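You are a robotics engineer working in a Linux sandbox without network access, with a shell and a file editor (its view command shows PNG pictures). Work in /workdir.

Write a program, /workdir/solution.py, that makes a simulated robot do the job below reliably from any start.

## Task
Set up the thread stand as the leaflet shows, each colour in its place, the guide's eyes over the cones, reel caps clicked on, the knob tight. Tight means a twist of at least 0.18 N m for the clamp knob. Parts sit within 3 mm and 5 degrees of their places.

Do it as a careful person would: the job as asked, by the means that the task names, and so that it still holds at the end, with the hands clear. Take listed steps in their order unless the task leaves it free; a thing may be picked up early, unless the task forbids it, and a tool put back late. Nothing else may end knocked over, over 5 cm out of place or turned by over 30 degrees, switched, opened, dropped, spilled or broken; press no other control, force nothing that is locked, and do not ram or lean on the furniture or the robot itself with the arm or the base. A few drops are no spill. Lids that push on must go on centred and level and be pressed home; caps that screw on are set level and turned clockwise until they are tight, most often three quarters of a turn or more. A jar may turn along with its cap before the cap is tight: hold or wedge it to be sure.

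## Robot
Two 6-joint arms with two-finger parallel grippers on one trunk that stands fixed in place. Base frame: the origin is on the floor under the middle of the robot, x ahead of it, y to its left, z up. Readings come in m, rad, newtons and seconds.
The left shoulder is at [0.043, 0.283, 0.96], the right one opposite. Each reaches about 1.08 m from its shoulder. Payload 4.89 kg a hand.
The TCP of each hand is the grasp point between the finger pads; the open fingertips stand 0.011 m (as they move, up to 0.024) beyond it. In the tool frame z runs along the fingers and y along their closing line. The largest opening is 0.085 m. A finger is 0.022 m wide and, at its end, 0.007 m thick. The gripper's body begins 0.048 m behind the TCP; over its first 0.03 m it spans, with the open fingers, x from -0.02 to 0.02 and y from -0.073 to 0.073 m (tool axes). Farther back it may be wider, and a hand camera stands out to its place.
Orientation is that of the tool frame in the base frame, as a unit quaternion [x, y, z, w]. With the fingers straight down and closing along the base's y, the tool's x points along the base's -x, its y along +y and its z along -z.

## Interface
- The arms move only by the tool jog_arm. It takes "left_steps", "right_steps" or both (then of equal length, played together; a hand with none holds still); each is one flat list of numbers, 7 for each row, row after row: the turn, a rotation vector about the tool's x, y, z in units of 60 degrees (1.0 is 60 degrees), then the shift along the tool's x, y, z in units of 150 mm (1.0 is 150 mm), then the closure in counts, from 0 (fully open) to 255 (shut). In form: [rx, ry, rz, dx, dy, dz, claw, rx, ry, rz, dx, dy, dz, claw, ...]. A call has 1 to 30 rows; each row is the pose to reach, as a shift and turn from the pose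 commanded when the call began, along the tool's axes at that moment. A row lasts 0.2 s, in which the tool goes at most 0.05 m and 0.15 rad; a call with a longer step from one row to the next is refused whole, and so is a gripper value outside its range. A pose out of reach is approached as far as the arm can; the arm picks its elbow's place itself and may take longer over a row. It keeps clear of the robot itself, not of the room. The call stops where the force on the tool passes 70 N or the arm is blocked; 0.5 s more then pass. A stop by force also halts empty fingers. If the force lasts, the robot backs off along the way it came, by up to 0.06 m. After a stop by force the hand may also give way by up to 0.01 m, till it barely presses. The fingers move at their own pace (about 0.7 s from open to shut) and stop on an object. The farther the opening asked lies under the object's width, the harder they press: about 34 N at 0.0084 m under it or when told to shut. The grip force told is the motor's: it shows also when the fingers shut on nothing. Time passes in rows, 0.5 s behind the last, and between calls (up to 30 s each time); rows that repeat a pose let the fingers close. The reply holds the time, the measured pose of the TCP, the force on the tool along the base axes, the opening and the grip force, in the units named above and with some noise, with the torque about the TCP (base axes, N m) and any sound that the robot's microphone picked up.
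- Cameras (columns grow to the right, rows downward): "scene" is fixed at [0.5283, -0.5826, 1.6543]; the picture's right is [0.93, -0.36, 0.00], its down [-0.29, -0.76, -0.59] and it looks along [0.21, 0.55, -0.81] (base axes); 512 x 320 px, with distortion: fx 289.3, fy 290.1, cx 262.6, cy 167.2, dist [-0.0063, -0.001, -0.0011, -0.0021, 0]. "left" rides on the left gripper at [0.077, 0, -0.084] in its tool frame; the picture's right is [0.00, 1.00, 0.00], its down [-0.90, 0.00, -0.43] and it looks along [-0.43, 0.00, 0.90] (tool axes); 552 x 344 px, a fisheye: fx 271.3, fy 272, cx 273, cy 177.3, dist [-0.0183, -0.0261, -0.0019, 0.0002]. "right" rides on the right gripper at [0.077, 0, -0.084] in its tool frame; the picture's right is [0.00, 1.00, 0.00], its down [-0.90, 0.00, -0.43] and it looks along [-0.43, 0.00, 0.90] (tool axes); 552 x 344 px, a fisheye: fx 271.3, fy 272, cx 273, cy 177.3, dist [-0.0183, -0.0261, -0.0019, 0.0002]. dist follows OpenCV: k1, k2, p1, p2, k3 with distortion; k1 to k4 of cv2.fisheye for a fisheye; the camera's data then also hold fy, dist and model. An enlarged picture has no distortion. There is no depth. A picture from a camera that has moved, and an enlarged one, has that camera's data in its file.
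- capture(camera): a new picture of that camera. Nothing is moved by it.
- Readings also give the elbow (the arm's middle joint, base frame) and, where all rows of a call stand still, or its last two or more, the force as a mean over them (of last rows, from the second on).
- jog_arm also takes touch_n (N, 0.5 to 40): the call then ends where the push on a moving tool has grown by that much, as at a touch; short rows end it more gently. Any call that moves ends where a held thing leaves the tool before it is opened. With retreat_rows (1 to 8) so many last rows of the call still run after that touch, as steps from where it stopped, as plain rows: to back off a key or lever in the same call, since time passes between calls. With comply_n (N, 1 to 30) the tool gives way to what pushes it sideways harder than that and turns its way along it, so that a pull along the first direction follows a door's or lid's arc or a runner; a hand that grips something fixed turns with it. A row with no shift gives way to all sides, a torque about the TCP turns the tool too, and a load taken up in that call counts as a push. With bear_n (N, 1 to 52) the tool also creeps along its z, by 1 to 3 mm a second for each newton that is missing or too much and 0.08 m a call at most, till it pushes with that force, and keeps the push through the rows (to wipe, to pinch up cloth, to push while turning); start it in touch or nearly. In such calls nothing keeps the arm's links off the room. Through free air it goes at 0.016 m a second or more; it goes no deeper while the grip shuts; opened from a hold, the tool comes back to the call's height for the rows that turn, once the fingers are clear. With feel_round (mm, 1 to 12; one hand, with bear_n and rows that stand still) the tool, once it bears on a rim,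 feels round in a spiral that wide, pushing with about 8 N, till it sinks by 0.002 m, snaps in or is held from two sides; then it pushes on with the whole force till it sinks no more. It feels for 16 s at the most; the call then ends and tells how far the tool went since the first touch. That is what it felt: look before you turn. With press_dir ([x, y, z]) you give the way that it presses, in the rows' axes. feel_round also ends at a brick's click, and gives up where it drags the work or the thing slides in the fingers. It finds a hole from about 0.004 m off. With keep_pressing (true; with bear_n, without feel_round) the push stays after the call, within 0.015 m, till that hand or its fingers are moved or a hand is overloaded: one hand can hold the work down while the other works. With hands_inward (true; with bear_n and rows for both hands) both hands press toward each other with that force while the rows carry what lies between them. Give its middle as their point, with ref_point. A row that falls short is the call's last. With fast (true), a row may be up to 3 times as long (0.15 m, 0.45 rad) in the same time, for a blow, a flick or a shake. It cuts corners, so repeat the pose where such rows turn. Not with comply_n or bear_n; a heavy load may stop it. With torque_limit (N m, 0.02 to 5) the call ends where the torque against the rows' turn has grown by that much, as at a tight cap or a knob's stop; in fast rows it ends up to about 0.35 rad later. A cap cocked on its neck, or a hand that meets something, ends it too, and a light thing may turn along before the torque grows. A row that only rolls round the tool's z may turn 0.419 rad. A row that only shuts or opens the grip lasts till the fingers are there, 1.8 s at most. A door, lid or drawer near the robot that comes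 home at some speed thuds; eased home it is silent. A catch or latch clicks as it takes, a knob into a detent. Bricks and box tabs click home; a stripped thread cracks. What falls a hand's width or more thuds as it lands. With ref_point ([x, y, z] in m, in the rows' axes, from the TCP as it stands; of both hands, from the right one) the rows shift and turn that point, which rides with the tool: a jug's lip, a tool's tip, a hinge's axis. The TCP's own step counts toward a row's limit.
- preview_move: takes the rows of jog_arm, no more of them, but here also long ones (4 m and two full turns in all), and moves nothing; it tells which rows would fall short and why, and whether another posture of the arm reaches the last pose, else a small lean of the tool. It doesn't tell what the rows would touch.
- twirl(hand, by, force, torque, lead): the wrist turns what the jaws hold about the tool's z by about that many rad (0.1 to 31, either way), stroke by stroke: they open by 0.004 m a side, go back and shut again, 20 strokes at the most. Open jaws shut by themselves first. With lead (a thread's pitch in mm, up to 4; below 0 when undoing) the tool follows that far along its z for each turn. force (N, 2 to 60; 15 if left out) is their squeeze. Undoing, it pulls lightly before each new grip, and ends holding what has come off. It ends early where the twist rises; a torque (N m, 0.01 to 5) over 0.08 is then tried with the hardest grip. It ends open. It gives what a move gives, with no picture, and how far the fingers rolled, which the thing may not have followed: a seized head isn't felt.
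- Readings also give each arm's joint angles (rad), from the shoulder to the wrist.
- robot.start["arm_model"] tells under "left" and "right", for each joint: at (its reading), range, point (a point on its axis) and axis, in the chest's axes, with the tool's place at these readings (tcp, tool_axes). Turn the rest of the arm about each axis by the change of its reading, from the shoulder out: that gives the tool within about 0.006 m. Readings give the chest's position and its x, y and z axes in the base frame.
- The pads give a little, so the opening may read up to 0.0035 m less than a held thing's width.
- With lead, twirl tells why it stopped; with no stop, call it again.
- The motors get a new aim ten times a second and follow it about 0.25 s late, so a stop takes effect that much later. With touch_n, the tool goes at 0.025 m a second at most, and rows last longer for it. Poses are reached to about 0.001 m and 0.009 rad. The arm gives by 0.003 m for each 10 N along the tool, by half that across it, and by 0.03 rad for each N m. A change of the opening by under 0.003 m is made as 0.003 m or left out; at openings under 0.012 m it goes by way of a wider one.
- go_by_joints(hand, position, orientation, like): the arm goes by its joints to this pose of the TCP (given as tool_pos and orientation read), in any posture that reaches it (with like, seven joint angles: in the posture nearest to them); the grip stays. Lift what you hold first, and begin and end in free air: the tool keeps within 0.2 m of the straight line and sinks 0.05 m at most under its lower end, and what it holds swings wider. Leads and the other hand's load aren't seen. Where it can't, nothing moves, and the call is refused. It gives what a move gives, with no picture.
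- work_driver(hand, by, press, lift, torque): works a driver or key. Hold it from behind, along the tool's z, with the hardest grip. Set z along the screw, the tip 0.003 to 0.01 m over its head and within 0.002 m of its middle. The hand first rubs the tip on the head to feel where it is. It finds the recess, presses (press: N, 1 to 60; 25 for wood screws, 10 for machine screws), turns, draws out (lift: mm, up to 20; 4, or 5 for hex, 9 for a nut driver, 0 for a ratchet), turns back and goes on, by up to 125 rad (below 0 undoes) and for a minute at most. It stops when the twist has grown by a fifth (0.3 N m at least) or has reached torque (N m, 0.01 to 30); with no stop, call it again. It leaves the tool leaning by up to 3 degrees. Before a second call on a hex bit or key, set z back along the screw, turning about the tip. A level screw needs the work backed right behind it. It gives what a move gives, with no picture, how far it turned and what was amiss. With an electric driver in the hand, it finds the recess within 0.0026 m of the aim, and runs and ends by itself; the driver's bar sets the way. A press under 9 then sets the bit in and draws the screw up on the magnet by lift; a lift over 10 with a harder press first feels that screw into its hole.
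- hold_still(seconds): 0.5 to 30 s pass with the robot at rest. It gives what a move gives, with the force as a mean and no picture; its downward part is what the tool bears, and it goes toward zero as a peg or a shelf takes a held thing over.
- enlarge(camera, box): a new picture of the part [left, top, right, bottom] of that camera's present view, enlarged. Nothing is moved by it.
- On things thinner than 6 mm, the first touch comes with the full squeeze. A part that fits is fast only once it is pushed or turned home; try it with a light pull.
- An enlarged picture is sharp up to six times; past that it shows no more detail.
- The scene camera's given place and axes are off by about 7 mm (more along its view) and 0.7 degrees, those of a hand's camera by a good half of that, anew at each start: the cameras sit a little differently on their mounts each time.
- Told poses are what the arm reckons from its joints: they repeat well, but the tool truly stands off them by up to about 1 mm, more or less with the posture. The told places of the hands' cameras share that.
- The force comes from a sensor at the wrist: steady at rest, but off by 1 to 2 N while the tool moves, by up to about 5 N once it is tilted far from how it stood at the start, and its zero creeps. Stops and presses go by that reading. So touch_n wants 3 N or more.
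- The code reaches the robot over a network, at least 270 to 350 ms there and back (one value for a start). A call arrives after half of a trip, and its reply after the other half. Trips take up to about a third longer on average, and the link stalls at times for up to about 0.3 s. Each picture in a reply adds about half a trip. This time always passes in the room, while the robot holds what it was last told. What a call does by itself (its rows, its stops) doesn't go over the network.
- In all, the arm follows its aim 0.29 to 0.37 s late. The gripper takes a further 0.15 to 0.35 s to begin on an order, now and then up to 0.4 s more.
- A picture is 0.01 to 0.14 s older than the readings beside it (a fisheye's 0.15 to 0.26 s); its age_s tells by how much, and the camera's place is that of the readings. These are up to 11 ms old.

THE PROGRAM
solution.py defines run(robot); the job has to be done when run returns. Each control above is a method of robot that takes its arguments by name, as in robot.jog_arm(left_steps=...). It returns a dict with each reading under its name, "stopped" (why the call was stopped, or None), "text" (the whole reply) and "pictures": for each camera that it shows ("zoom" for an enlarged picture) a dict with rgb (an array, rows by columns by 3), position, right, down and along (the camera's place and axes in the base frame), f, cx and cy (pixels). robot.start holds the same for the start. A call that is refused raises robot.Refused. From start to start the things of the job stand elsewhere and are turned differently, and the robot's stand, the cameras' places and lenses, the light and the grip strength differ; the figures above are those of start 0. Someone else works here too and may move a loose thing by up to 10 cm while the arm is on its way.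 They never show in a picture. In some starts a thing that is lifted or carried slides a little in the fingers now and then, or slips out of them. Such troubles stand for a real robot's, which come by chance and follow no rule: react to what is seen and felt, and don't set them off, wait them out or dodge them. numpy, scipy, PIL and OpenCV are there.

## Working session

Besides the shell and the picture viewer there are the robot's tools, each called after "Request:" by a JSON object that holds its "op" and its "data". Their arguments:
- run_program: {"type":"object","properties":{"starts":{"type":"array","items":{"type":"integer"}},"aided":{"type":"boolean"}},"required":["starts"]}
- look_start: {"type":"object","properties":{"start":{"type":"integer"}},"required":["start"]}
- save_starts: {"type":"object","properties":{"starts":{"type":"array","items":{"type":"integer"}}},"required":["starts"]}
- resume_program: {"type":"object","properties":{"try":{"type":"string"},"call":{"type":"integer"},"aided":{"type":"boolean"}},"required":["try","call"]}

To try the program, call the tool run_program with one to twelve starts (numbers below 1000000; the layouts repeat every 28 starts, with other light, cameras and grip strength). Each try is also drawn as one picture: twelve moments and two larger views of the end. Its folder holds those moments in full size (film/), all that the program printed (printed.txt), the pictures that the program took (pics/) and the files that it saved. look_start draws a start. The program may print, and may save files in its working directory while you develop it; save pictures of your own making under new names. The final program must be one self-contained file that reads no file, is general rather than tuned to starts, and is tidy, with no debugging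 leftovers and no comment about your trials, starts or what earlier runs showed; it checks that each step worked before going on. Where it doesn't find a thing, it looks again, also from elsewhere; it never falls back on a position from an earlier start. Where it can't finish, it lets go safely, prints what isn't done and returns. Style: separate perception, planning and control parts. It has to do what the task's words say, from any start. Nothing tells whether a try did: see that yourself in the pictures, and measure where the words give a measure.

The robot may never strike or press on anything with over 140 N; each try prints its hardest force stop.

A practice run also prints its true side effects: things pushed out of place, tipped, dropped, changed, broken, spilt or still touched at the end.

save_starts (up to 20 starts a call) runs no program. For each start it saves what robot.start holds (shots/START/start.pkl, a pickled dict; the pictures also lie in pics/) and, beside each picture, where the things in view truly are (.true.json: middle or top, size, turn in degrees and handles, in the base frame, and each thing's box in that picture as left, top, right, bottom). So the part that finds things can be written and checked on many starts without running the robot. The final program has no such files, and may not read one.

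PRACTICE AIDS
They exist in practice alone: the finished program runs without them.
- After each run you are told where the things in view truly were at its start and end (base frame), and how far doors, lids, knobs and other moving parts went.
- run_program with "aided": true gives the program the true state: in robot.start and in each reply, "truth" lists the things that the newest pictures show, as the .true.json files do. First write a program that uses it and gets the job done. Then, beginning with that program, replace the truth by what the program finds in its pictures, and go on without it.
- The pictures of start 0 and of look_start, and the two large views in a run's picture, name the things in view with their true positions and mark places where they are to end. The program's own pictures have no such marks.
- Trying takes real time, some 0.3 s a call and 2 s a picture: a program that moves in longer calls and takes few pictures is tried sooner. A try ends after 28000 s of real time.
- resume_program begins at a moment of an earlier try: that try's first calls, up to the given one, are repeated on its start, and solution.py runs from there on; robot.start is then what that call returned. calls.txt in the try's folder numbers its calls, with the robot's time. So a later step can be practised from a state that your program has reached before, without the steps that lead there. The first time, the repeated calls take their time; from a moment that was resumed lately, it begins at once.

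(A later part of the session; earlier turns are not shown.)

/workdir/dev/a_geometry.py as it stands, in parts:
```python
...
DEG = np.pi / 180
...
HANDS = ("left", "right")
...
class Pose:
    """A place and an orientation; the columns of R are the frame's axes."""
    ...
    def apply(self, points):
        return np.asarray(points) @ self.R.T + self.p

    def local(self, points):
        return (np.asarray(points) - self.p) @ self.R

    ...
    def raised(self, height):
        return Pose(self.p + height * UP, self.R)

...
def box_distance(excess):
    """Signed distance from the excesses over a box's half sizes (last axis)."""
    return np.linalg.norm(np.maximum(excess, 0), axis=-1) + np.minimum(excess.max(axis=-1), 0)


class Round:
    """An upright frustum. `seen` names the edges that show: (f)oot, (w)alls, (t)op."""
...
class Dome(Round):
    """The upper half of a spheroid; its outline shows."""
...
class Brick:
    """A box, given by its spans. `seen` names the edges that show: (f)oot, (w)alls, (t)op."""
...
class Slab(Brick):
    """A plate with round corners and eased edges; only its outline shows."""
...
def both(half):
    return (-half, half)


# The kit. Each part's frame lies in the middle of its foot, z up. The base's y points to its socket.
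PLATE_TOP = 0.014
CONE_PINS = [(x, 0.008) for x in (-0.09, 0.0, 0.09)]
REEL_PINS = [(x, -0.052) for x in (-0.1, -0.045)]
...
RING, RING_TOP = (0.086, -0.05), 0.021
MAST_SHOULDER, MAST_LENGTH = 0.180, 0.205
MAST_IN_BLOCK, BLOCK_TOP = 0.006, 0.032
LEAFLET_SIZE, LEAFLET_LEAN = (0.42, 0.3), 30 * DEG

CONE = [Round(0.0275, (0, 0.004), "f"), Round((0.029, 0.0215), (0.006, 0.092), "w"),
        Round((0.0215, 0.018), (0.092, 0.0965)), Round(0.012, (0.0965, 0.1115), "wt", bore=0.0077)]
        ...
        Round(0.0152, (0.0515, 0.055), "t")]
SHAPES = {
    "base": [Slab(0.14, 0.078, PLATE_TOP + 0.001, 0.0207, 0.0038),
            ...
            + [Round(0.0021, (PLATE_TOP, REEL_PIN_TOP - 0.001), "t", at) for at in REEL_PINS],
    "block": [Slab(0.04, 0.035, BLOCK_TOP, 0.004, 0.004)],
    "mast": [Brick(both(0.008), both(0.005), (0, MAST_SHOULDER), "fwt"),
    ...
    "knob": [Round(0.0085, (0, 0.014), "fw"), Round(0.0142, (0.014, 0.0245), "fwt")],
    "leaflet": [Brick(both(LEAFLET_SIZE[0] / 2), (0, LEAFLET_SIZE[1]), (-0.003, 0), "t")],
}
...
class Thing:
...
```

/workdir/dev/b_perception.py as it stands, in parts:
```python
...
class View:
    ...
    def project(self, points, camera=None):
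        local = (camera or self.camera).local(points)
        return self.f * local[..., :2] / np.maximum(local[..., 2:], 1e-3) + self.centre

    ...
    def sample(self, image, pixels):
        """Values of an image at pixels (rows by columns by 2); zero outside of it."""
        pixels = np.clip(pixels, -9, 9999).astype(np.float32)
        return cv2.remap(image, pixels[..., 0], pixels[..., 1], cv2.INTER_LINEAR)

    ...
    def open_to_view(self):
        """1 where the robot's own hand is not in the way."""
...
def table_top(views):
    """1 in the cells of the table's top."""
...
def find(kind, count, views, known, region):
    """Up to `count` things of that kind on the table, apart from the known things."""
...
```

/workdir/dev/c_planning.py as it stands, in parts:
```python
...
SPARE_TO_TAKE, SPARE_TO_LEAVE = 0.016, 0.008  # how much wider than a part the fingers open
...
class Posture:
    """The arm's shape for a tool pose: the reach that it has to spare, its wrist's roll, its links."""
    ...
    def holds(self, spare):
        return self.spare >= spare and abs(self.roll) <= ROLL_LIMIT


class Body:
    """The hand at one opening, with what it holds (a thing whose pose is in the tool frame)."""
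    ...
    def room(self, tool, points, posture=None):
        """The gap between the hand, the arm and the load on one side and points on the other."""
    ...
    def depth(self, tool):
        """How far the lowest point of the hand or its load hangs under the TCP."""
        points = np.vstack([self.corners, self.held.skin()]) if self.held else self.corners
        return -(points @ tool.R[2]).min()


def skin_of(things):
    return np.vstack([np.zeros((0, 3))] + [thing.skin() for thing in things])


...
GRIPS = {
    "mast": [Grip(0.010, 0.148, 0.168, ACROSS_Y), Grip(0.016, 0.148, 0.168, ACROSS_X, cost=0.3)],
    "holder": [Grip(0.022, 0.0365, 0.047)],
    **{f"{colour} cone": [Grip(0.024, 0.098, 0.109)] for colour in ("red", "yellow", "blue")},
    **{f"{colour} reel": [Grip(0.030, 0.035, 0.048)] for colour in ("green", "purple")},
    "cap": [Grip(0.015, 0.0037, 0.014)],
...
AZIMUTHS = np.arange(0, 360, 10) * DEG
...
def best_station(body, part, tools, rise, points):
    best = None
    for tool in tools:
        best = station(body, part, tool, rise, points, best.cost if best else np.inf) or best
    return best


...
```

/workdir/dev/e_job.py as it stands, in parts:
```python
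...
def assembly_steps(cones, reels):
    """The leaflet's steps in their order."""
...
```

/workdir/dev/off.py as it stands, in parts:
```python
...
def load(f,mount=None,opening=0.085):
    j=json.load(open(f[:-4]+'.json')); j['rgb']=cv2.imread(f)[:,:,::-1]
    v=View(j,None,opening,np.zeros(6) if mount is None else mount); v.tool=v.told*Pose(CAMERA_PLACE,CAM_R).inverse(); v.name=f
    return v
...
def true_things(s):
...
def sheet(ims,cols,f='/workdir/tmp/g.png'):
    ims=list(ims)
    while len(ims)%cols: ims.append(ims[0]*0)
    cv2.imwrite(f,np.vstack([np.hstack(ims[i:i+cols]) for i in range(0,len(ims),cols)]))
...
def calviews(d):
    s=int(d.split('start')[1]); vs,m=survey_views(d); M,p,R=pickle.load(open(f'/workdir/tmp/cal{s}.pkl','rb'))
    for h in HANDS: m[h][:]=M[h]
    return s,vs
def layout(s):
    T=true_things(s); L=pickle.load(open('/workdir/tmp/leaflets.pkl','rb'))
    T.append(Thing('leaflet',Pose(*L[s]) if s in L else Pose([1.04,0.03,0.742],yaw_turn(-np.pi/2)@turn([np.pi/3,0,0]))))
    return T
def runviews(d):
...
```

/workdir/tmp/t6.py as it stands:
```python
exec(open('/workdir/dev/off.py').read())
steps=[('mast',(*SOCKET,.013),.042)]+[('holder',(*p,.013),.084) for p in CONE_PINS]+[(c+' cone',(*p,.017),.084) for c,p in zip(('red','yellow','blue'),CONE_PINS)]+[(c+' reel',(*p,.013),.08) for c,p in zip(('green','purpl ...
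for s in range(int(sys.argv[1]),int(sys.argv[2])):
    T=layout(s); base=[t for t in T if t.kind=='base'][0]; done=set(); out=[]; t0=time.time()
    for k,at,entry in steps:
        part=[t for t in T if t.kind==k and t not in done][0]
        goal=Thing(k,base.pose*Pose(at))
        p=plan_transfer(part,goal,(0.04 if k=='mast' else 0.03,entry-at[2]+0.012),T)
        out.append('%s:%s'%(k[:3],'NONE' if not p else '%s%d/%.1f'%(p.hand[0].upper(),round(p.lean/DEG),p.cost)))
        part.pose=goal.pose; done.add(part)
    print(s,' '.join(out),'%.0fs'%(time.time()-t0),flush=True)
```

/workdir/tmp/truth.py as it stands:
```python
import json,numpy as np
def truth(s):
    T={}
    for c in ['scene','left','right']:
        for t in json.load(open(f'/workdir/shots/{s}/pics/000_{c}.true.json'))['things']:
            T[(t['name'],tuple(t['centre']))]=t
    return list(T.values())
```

```bash
cd /workdir; python - <<'EOF'
s=open('dev/a_geometry.py').read()
a=s.index("CONE = ["); b=s.index("SHAPES = {")
s=s[:a]+'''CONE = [Round(0.025, (0, 0.0107)), Round((0.0287, 0.0213), (0.0107, 0.092), "fw"),
        Round((0.0213, 0.018), (0.092, 0.095)), Round(0.0121, (0.095, 0.1107), "fwt")]
REEL = [Round(0.0138, (0, 0.003)), Round(0.01515, (0.003, 0.0035), "f"), Round(0.0138, (0.0062, 0.0515), "fw"),
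        Round(0.01525, (0.0515, 0.0543), "ft", bore=0.003)]
'''+s[b:]
a=s.index('    "block": ['); b=s.index('    "leaflet": [')
s=s[:a]+'''    "block": [Slab(0.04, 0.035, BLOCK_TOP, 0.004, 0.002)],
    "mast": [Brick(both(0.008), both(0.005), (0, MAST_SHOULDER - 0.001), "fwt"),
             Brick(both(0.0057), both(0.0035), (MAST_SHOULDER, TENON_TOP), "wt"),
             Round(0.003, (TENON_TOP, MAST_LENGTH - 0.001), "w")],
    "holder": [Round(0.02815, (0, 0.0033), "t"), Round((0.0179, 0.0115), (0.0033, 0.036)),
               Round(0.0109, (0.036, 0.0487), "wt", bore=0.0032)],
    **{f"{colour} cone": CONE for colour in CONE_COLOURS},
    **{f"{colour} reel": REEL for colour in REEL_COLOURS},
    "cap": [Round(0.01406, (0, 0.0008), "t"), Round(0.00725, (0.0008, 0.0146), "t")],
    "cushion": [Round(0.02, (0, 0.02), "f"), Round(0.0194, (0.02, 0.0224), "t"), Dome(0.0193, (0.0224, 0.037))],
    "guide": [Slab(0.1049, 0.00905, GUIDE_TOP + 0.0004, 0.003, 0.003),
              Brick(both(0.007), both(0.005), (0.013, GUIDE_TOP - 0.0002), hole=(0.0112, 0.0072))]
             + [Brick(x + np.array(both(0.001)), (-0.044, -0.009), (0.006, 0.008)) for x, _ in CONE_PINS]
             + [Round(0.006, (0.0061, 0.0071), "t", (x, -0.05)) for x, _ in CONE_PINS],
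    "knob": [Round(0.0084, (0, 0.0133), "fw"), Round(0.014, (0.0133, 0.0232), "fwt")],
'''+s[b:]
s=s.replace("MAST_SHOULDER, MAST_LENGTH = 0.180, 0.205\n","MAST_SHOULDER, TENON_TOP, MAST_LENGTH = 0.180, 0.1922, 0.205\nHOLDER_FLANGE, REEL_TOP, GUIDE_TOP = 0.004, 0.055, 0.014\n")
s=s.replace("PLATE_TOP = 0.014\n",'CONE_COLOURS, REEL_COLOURS = ("red", "yellow", "blue"), ("green", "purple")\nPLATE_TOP = 0.014\n')
open('dev/a_geometry.py','w').write(s)
for f in('dev/b_perception.py','dev/c_planning.py'):
    s=open(f).read()
    s=s.replace('for colour in ("red", "yellow", "blue")','for colour in CONE_COLOURS').replace('for colour in ("green", "purple")','for colour in REEL_COLOURS')
    open(f,'w').write(s)
s=open('tmp/t6.py').read()
a=s.index('steps='); b=s.index('for s in range')
s=s[:a]+"steps=[(s.kind,s.seat,s.entry) for s in assembly_steps(CONE_COLOURS,REEL_COLOURS)]\n"+s[b:]
open('tmp/t6.py','w').write(s)
EOF
(python tmp/t6.py 0 14 > tmp/o1.txt 2>&1 &  python tmp/t6.py 14 28 > tmp/o2.txt 2>&1; wait); cat tmp/o1.txt tmp/o2.txt; python - <<'EOF'
exec(open('/workdir/dev/off.py').read())
print([(s,np.round(b.pose.p[:2],2).tolist(),round(b.pose.yaw/DEG)) for s in range(28) for b in true_things(s) if b.kind=='base'])
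EOF
```

```text
0 mas:R15/0.8 hol:L0/0.6 hol:L-5/0.7 hol:L5/0.6 red:L0/0.0 yel:L10/0.1 blu:L10/0.1 gre:R5/0.1 pur:R0/2.6 cap:R0/1.4 cap:R0/1.5 cus:R15/0.3 gui:L20/3.1 kno:R25/1.3 11s
1 mas:R15/0.6 hol:R15/0.9 hol:L-30/2.2 hol:L0/0.6 red:L20/0.5 yel:L5/0.6 blu:L0/0.0 gre:R20/6.7 pur:NONE cap:R20/2.5 cap:R30/2.7 cus:L5/3.4 gui:L0/1.8 kno:R15/0.4 9s
2 mas:R0/0.0 hol:L0/0.6 hol:L-5/0.7 hol:L0/0.6 red:L0/0.0 yel:L25/0.9 blu:L20/0.6 gre:R-10/0.2 pur:R10/2.8 cap:R0/1.4 cap:R-5/1.5 cus:R5/3.7 gui:L0/1.8 kno:R0/0.1 11s
3 mas:R25/1.1 hol:L5/0.6 hol:L15/0.9 hol:L20/1.1 red:L10/0.1 yel:L15/0.3 blu:L25/0.8 gre:L5/0.1 pur:R5/2.6 cap:R10/1.6 cap:R0/1.5 cus:R15/0.3 gui:R-35/3.7 kno:R20/0.9 11s
4 mas:R25/1.2 hol:L0/0.6 hol:L-10/0.9 hol:R5/0.6 red:L5/0.0 yel:L30/1.1 blu:L25/0.8 gre:R15/0.3 pur:R10/2.7 cap:R10/1.6 cap:R0/1.5 cus:R15/0.3 gui:L40/5.0 kno:R25/0.9 8s
5 mas:R15/0.6 hol:L0/0.6 hol:L-5/0.7 hol:L5/0.7 red:L0/0.0 yel:L10/0.1 blu:L15/0.3 gre:R10/0.2 pur:R0/2.6 cap:R5/1.5 cap:R0/1.4 cus:R15/0.3 gui:L20/2.6 kno:R15/0.5 8s
6 mas:R15/0.6 hol:L0/0.6 hol:L-5/0.7 hol:L10/0.7 red:L20/0.5 yel:L10/0.1 blu:L10/0.1 gre:L5/0.1 pur:R0/2.6 cap:R0/1.4 cap:R15/1.7 cus:R25/0.8 gui:L15/2.1 kno:L15/0.4 9s
7 mas:R20/0.8 hol:L0/0.6 hol:L-5/0.7 hol:L5/0.6 red:L25/0.8 yel:L10/0.1 blu:R25/1.0 gre:R10/0.2 pur:L0/2.6 cap:R5/1.5 cap:R0/1.4 cus:R15/0.3 gui:L-10/2.0 kno:R20/0.6 9s
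8 mas:R20/0.7 hol:L20/1.4 hol:L-5/0.7 hol:L5/0.7 red:L25/0.8 yel:L15/0.3 blu:L0/0.0 gre:NONE pur:L40/2.9 cap:L20/2.0 cap:L5/1.5 cus:L15/0.3 gui:R5/1.8 kno:R10/0.3 8s
9 mas:R0/0.0 hol:L15/0.9 hol:R-5/0.7 hol:L0/0.6 red:L15/0.3 yel:L5/0.0 blu:L25/1.1 gre:R0/0.3 pur:NONE cap:R0/1.5 cap:R5/1.5 cus:NONE gui:L0/1.8 kno:R10/0.3 10s
10 mas:R10/0.5 hol:L0/0.6 hol:L-5/0.7 hol:R0/0.6 red:L0/0.0 yel:L10/0.1 blu:L10/0.1 gre:R15/0.3 pur:L0/2.6 cap:R0/1.4 cap:R0/1.4 cus:R15/0.3 gui:R15/2.1 kno:R40/3.0 11s
11 mas:R25/1.1 hol:R0/0.6 hol:R25/2.0 hol:L0/0.6 red:L15/0.3 yel:L5/0.3 blu:L5/0.0 gre:R5/0.6 pur:R10/3.0 cap:R5/1.5 cap:R10/1.6 cus:NONE gui:R0/1.8 kno:L0/0.2 8s
12 mas:R0/0.0 hol:L5/0.6 hol:L-5/0.6 hol:L0/0.6 red:L25/0.8 yel:L10/0.2 blu:L0/0.0 gre:R-5/0.1 pur:R0/2.6 cap:R5/1.5 cap:R0/1.5 cus:NONE gui:R0/1.8 kno:R0/0.1 10s
13 mas:R15/0.6 hol:L0/0.6 hol:L30/2.0 hol:L5/0.6 red:L5/0.0 yel:L10/0.1 blu:L10/0.1 gre:R5/0.1 pur:R0/2.6 cap:R20/2.0 cap:R0/1.4 cus:R15/0.3 gui:R25/3.3 kno:L10/0.3 8s
14 mas:L15/0.3 hol:L20/1.3 hol:L-5/0.7 hol:L0/0.6 red:L0/0.0 yel:L10/0.1 blu:L0/0.0 gre:L30/1.5 pur:L10/2.8 cap:L10/1.6 cap:L0/1.4 cus:L15/0.3 gui:L0/1.8 kno:L30/1.4 12s
15 mas:R0/0.0 hol:R5/0.6 hol:L30/2.0 hol:L0/0.6 red:R10/0.1 yel:L35/1.9 blu:L5/0.0 gre:R15/3.1 pur:R15/3.7 cap:R20/2.0 cap:R15/1.9 cus:NONE gui:R0/1.9 kno:R5/0.2 8s
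16 mas:R20/0.8 hol:L15/0.9 hol:L-5/0.7 hol:L5/0.7 red:L0/0.0 yel:L10/0.1 blu:L10/0.1 gre:L5/0.1 pur:R0/2.6 cap:L0/1.4 cap:R10/1.6 cus:R15/0.3 gui:L20/2.7 kno:R20/0.6 11s
17 mas:R15/0.6 hol:L0/0.6 hol:L-5/0.7 hol:L10/0.7 red:L0/0.0 yel:L10/0.1 blu:L15/0.3 gre:L5/0.1 pur:L0/2.6 cap:R0/1.4 cap:R0/1.4 cus:R15/0.3 gui:R20/2.4 kno:R15/0.4 12s
18 mas:R10/0.4 hol:L0/0.6 hol:L-10/0.9 hol:L20/1.2 red:L5/0.0 yel:L15/0.3 blu:L30/1.1 gre:R5/0.1 pur:R0/2.6 cap:R0/1.4 cap:R0/1.4 cus:R15/0.3 gui:R15/2.3 kno:R10/0.3 10s
19 mas:R20/0.5 hol:L15/0.9 hol:L-45/5.3 hol:L0/0.6 red:L15/0.3 yel:L45/4.0 blu:L5/0.0 gre:R40/5.9 pur:R20/5.8 cap:R15/1.8 cap:R20/2.1 cus:NONE gui:L0/1.9 kno:L10/0.3 9s
20 mas:R10/0.5 hol:L0/0.6 hol:L25/1.4 hol:L15/0.9 red:L0/0.0 yel:L10/0.1 blu:L15/0.4 gre:R5/0.1 pur:L40/2.9 cap:R0/1.4 cap:R0/1.4 cus:R15/0.3 gui:L20/2.5 kno:R15/0.4 8s
21 mas:R20/0.8 hol:L15/0.9 hol:L-5/0.7 hol:L0/0.6 red:L30/1.2 yel:L10/0.1 blu:L5/0.0 gre:R10/0.3 pur:L0/2.6 cap:R5/1.5 cap:R0/1.4 cus:L15/0.3 gui:L20/2.4 kno:R20/0.6 9s
22 mas:R20/0.8 hol:L5/0.6 hol:R-5/0.7 hol:R30/2.0 red:L10/0.1 yel:L20/0.5 blu:L35/1.6 gre:R5/0.1 pur:R0/2.6 cap:R0/1.5 cap:R0/1.4 cus:R15/0.3 gui:L40/5.0 kno:R20/0.8 8s
23 mas:R10/0.4 hol:L30/2.0 hol:L-10/0.9 hol:R0/0.6 red:L5/0.0 yel:L15/0.3 blu:L25/0.8 gre:R5/0.1 pur:R0/2.6 cap:L0/1.4 cap:R0/1.4 cus:R15/0.3 gui:R15/2.2 kno:R10/0.3 13s
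24 mas:R10/0.4 hol:R15/1.1 hol:L-5/0.7 hol:L15/0.9 red:L0/0.0 yel:L15/0.3 blu:L15/0.3 gre:R5/0.1 pur:R0/2.6 cap:R0/1.5 cap:R0/1.4 cus:R15/0.3 gui:R15/2.1 kno:R10/0.3 9s
25 mas:R15/0.3 hol:L5/0.6 hol:L-5/0.7 hol:L15/0.9 red:L0/0.0 yel:L25/0.8 blu:L15/0.3 gre:R5/0.1 pur:R0/2.6 cap:R0/1.4 cap:R0/1.4 cus:R15/0.3 gui:R15/2.1 kno:R10/0.3 8s
26 mas:R10/0.4 hol:L0/0.6 hol:R-10/0.8 hol:L25/1.4 red:L5/0.0 yel:L25/0.8 blu:L25/1.0 gre:R5/0.1 pur:R0/2.6 cap:R0/1.4 cap:R0/1.4 cus:R15/0.3 gui:R-20/2.6 kno:R10/0.3 8s
27 mas:R25/0.9 hol:L0/0.6 hol:L30/2.0 hol:R50/5.1 red:L5/0.0 yel:L30/1.5 blu:R35/1.6 gre:R5/0.1 pur:R0/2.6 cap:R0/1.4 cap:R10/1.6 cus:R25/0.9 gui:L10/2.1 kno:R25/0.9 7s
[(0, [0.8, 0.03], -86), (1, [0.88, 0.07], 97), (2, [0.76, 0.01], 89), (3, [0.86, -0.02], -97), (4, [0.86, -0.0], -87), (5, [0.8, 0.02], -92), (6, [0.79, 0.01], -87), (7, [0.8, 0.05], -87), (8, [0.85, 0.02], -176), (9, [0.82, -0.02], 92), (10, [0.79, -0.0], -91), (11, [0.85, 0.01], 79), (12, [0.79, 0.0], 89), (13, [0.79, 0.03], -86), (14, [0.8, 0.16], -94), (15, [0.87, -0.03], 113), (16, [0.81, 0.04], -86), (17, [0.8, 0.0], -93), (18, [0.82, -0.07], -90), (19, [0.88, 0.05], 84), (20, [0.8, -0.03], -86), (21, [0.8, 0.06], -90), (22, [0.87, -0.06], -79), (23, [0.82, -0.08], -90), (24, [0.8, -0.04], -90), (25, [0.8, -0.04], -91), (26, [0.82, -0.09], -86), (27, [0.89, -0.04], -9)]
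```

```bash
cd /workdir; cat > tmp/t12.py <<'EOF'
exec(open('/workdir/dev/off.py').read())
steps=assembly_steps(CONE_COLOURS,REEL_COLOURS)
for s,kind in [(1,'purple reel'),(9,'purple reel'),(8,'green reel'),(9,'cushion'),(11,'cushion'),(12,'cushion'),(15,'cushion'),(19,'cushion'),(19,'green reel'),(1,'green reel')]:
    T=layout(s); base=[t for t in T if t.kind=='base'][0]; done=set()
    for st in steps:
        part=[t for t in T if t.kind==st.kind and t not in done][0]; goal=Thing(st.kind,base.pose*Pose(st.seat))
        if st.kind==kind: break
        part.pose=goal.pose; done.add(part)
    others=[t for t in T if t is not part]; pts=skin_of(others); g=GRIPS[kind][0]; res=[]; takes=0
    for hand in HANDS:
        body=Body(hand,g.width+SPARE_TO_LEAVE)
        for lean in np.arange(-60,61,5)*DEG:
            tk=best_station(Body(hand,g.width+SPARE_TO_TAKE),part,[g.tool(a,lean) for a in AZIMUTHS],.04,pts); takes+=bool(tk)
            for az in np.arange(0,360,5)*DEG:
                tool=goal.pose*g.tool(az,lean); P=Posture(hand,tool)
                if not(P.holds(.008) and Posture(hand,tool.raised(st.entry-st.seat[2]+.012)).holds(.008)): continue
                low=tool.p[2]-body.depth(tool); q=pts[pts[:,2]>low-.001]; room=body.room(tool,q,P)
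                D=box_distance(np.abs(tool.local(q)[:,None]-body.centres)-body.halves); i,j=np.unravel_index(D.argmin(),D.shape)
                res.append((room,hand,round(lean/DEG),round(az/DEG),round(P.spare,3),bool(tk),'brick',int(j),np.round(base.pose.local(q[i]),3).tolist()))
    print(s,kind,'at',np.round(goal.pose.p,3),'takes',takes)
    for r in sorted(res,key=lambda r:-r[0])[:2]: print('    %.4f'%r[0],*r[1:])
EOF
python tmp/t12.py
```

```text
1 purple reel at [0.942 0.035 0.754] takes 25
    0.0036 left -20 20 0.026 False brick 3 [-0.02, -0.0, 0.11]
    0.0022 left -15 85 0.018 False brick 3 [-0.095, -0.013, 0.11]
9 purple reel at [ 0.871 -0.066  0.754] takes 32
    0.0068 right -5 90 0.058 False brick 1 [-0.085, -0.051, 0.066]
    0.0068 right 5 270 0.058 False brick 6 [-0.085, -0.051, 0.066]
8 green reel at [0.946 0.082 0.754] takes 25
    0.0170 left -60 265 0.029 False brick 0 [-0.098, -0.051, 0.057]
    0.0170 left 60 85 0.029 False brick 5 [-0.098, -0.051, 0.057]
9 cushion at [0.864 0.065 0.754] takes 23
    0.0122 left 10 110 0.011 False brick 5 [0.101, -0.019, 0.029]
    0.0100 left 10 115 0.014 False brick 5 [0.101, -0.019, 0.029]
11 cushion at [0.918 0.088 0.754] takes 23
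    0.0053 left 5 245 0.025 False brick 12 [0.097, 0.018, 0.121]
    0.0052 left 5 290 0.023 False brick 10 [0.099, -0.013, 0.098]
12 cushion at [0.843 0.09  0.754] takes 20
    0.0165 left 15 100 0.012 False brick 5 [0.101, -0.019, 0.029]
    0.0146 left 10 90 0.03 False brick 11 [0.09, -0.004, 0.129]
15 cushion at [0.884 0.067 0.754] takes 23
    0.0100 left 10 115 0.011 False brick 5 [0.101, -0.019, 0.029]
    0.0078 left -10 295 0.011 False brick 12 [0.081, -0.0, 0.129]
19 cushion at [0.937 0.129 0.754] takes 41
    0.0053 left 5 245 0.022 False brick 12 [0.097, 0.018, 0.121]
    0.0052 left 5 290 0.019 False brick 10 [0.099, -0.013, 0.098]
19 green reel at [ 0.919 -0.056  0.754] takes 18
    0.0120 right -10 90 0.027 False brick 10 [-0.088, -0.013, 0.11]
    0.0120 right 10 270 0.027 False brick 10 [-0.088, -0.013, 0.11]
1 green reel at [ 0.949 -0.02   0.754] takes 39
    0.0028 right -20 80 0.022 True brick 10 [-0.094, -0.01, 0.113]
    0.0028 right 20 260 0.022 True brick 10 [-0.094, -0.01, 0.113]
```

```bash
cd /workdir; cat > tmp/t13.py <<'EOF'
exec(open('/workdir/dev/off.py').read())
ims=[]
def flat(v,L):
    g=np.stack(np.meshgrid(np.arange(-.21,.21,.0007),np.arange(.3,0,-.0007)),-1); P=L.pose.apply(np.dstack([g,0*g[...,0]]))
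    u=v.project(P); return (v.sample(v.rgb,u)*v.sample(v.open_to_view(),u)[...,None]*255).astype(np.uint8)[:,:,::-1]
va=runviews('runs/012_start0'); L=[t for t in va[13].things if t.kind=='leaflet'][0]; M={h:[v for v in va[12:] if v.hand==h][0].mount for h in HANDS}
for v in va: v.mount=M[v.hand]
ims=[flat(v,L) for v in va[:4]]
sheet(ims,2)
EOF
python tmp/t13.py; ls runs/006_start0/pics runs/008_start0/pics runs/004_start0/pics runs/005_start0/pics | head -60
```

```text
runs/004_start0/pics:
000_left.json
000_left.png
000_right.json
000_right.png
000_scene.json
000_scene.png
002_left.json
002_left.png
003_zoom.json
003_zoom.png
006_left.json
006_left.png
007_zoom.json
007_zoom.png
008_zoom.json
008_zoom.png
009_zoom.json
009_zoom.png

runs/005_start0/pics:
000_left.json
000_left.png
000_right.json
000_right.png
000_scene.json
000_scene.png
002_right.json
002_right.png
003_zoom.json
003_zoom.png
004_zoom.json
004_zoom.png
005_zoom.json
005_zoom.png
006_zoom.json
006_zoom.png
008_zoom.json
008_zoom.png
009_zoom.json
009_zoom.png
010_zoom.json
010_zoom.png

runs/006_start0/pics:
000_left.json
000_left.png
000_right.json
000_right.png
000_scene.json
000_scene.png
006_zoom.json
006_zoom.png
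012_zoom.json
012_zoom.png
018_zoom.json
018_zoom.png
024_zoom.json
024_zoom.png
031_zoom.json
```

View /workdir/tmp/g.png

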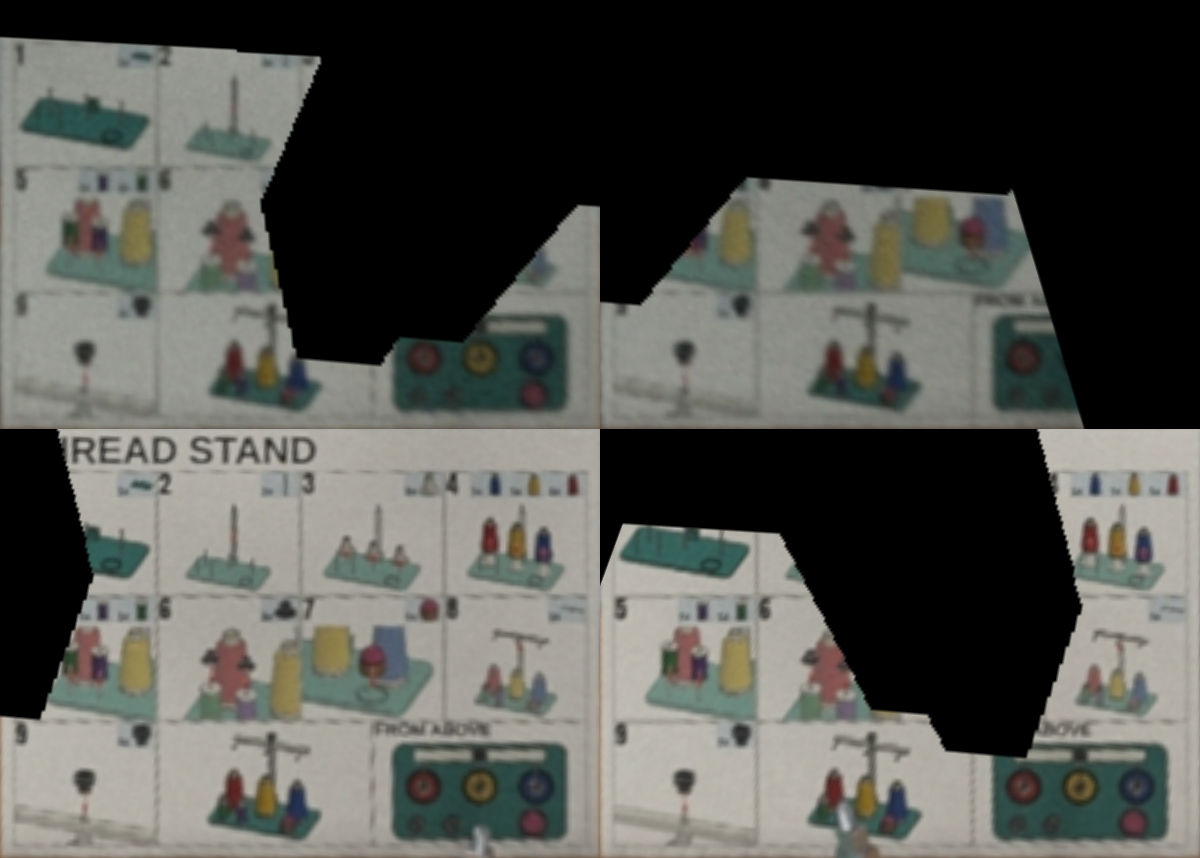

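```bash
cd /workdir; cat >> dev/b_perception.py <<'EOF'


# Where the leaflet's drawings show the cones and the reels, pin by pin, and how large a spot is read.
CONE_DRAWINGS = [([(0.133, 0.222), (0.152, 0.219), (0.170, 0.216)], (0.004, 0.010)),
                 ([(-0.047, 0.046), (-0.024, 0.042), (-0.002, 0.038)], (0.004, 0.009)),
                 ([(0.086, 0.050), (0.126, 0.050), (0.165, 0.050)], (0.011, 0.011))]
REEL_DRAWINGS = [([(-0.161, 0.136), (-0.140, 0.134)], (0.006, 0.008))]


def read_colours(leaflet, views, colours, drawings):
    """The colours in the order of their pins, or None if the pictures leave doubt."""
    spot = np.stack(np.meshgrid(np.linspace(-1, 1, 9), np.linspace(-1, 1, 9), [0.0]), axis=-1)[:, :, 0]
    shares = np.zeros((len(colours), len(colours)))
    for view, (places, half) in itertools.product(views, drawings):
        for pin, place in enumerate(places):
            pixels = view.project(leaflet.pose.apply(spot * (*half, 0) + (*place, 0)))
            for i, colour in enumerate(colours):
                shares[pin, i] += view.sample(view.colour(colour) * view.open_to_view(), pixels).mean()
    orders = sorted((-shares[range(len(colours)), order].sum(), order)
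                    for order in itertools.permutations(range(len(colours))))
    note("leaflet", shares.round(2).tolist())  # DEV
    return [colours[i] for i in orders[0][1]] if orders[1][0] - orders[0][0] > 0.4 else None
EOF
cat > tmp/t14.py <<'EOF'
exec(open('/workdir/dev/off.py').read())
note=lambda *a:print(*a,end=' ')
MM=pickle.load(open('tmp/mounts.pkl','rb'))
for d in MM:
    if '012' in d:
        vs=runviews(d)[:4]
    else:
        _,vs=calviews(d); vs=vs[:4]
        for i,v in enumerate(vs): v.hand='right' if i in(1,3) else 'left'
    for v in vs: v.mount=MM[d][v.hand]
    T=true_things(int(d.split('start')[1]))
    L=find('leaflet',1,vs,[t for t in T if t.kind=='base'],table_top(vs))[0]
    print(d[5:],read_colours(L,vs,CONE_COLOURS,CONE_DRAWINGS),read_colours(L,vs,REEL_COLOURS,REEL_DRAWINGS))
EOF
python tmp/t14.py
```

```text
leaflet [[1.58, 0.0, 0.0], [0.0, 1.97, 0.0], [0.0, 0.0, 2.83]] leaflet [[0.46, 0.0], [0.0, 0.75]] 010_start1 ['red', 'yellow', 'blue'] ['green', 'purple']
leaflet [[1.26, 0.0, 0.0], [0.0, 1.53, 0.0], [0.0, 0.0, 2.17]] leaflet [[0.27, 0.0], [0.0, 0.35]] 010_start2 ['red', 'yellow', 'blue'] ['green', 'purple']
leaflet [[1.76, 0.0, 0.0], [0.0, 2.06, 0.0], [0.0, 0.0, 2.87]] leaflet [[0.67, 0.0], [0.0, 0.8]] 010_start3 ['red', 'yellow', 'blue'] ['green', 'purple']
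leaflet [[1.02, 0.0, 0.0], [0.0, 1.73, 0.0], [0.0, 0.0, 2.35]] leaflet [[0.22, 0.0], [0.0, 0.36]] 010_start8 ['red', 'yellow', 'blue'] ['green', 'purple']
leaflet [[1.98, 0.0, 0.0], [0.0, 2.17, 0.0], [0.0, 0.0, 2.19]] leaflet [[0.57, 0.0], [0.0, 0.49]] 011_start12 ['red', 'yellow', 'blue'] ['green', 'purple']
leaflet [[0.66, 0.0, 0.0], [0.0, 1.48, 0.0], [0.0, 0.0, 2.57]] leaflet [[0.29, 0.0], [0.0, 0.43]] 011_start13 ['red', 'yellow', 'blue'] ['green', 'purple']
leaflet [[1.39, 0.0, 0.0], [0.0, 1.73, 0.0], [0.0, 0.0, 2.76]] leaflet [[0.27, 0.0], [0.0, 0.49]] 011_start15 ['red', 'yellow', 'blue'] ['green', 'purple']
leaflet [[1.96, 0.0, 0.0], [0.0, 2.37, 0.0], [0.0, 0.0, 2.83]] leaflet [[0.42, 0.0], [0.0, 0.52]] 011_start20 ['red', 'yellow', 'blue'] ['green', 'purple']
leaflet [[1.9, 0.0, 0.0], [0.0, 1.83, 0.0], [0.0, 0.0, 2.85]] leaflet [[0.24, 0.0], [0.0, 0.56]] 011_start22 ['red', 'yellow', 'blue'] ['green', 'purple']
leaflet [[0.85, 0.0, 0.0], [0.0, 0.74, 0.0], [0.0, 0.0, 0.95]] leaflet [[0.41, 0.0], [0.0, 0.61]] 011_start27 ['red', 'yellow', 'blue'] ['green', 'purple']
leaflet [[0.9, 0.0, 0.0], [0.0, 1.36, 0.0], [0.0, 0.0, 2.45]] leaflet [[0.16, 0.0], [0.0, 0.5]] 011_start4 ['red', 'yellow', 'blue'] ['green', 'purple']
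leaflet [[1.19, 0.0, 0.0], [0.0, 1.82, 0.0], [0.0, 0.0, 2.95]] leaflet [[0.38, 0.0], [0.0, 0.54]] 011_start6 ['red', 'yellow', 'blue'] ['green', 'purple']
leaflet [[1.27, 0.0, 0.0], [0.0, 1.74, 0.0], [0.0, 0.0, 2.96]] leaflet [[0.33, 0.0], [0.0, 0.5]] 011_start7 ['red', 'yellow', 'blue'] ['green', 'purple']
leaflet [[1.62, 0.0, 0.0], [0.0, 1.97, 0.0], [0.0, 0.0, 3.47]] leaflet [[0.36, 0.0], [0.0, 0.65]] 011_start9 ['red', 'yellow', 'blue'] ['green', 'purple']
leaflet [[1.04, 0.0, 0.0], [0.0, 1.64, 0.0], [0.0, 0.0, 2.63]] leaflet [[0.46, 0.0], [0.0, 0.7]] 012_start0 ['red', 'yellow', 'blue'] ['green', 'purple']
leaflet [[1.29, 0.0, 0.0], [0.0, 1.66, 0.0], [0.0, 0.0, 2.21]] leaflet [[0.26, 0.0], [0.0, 0.43]] 012_start2 ['red', 'yellow', 'blue'] ['green', 'purple']
```

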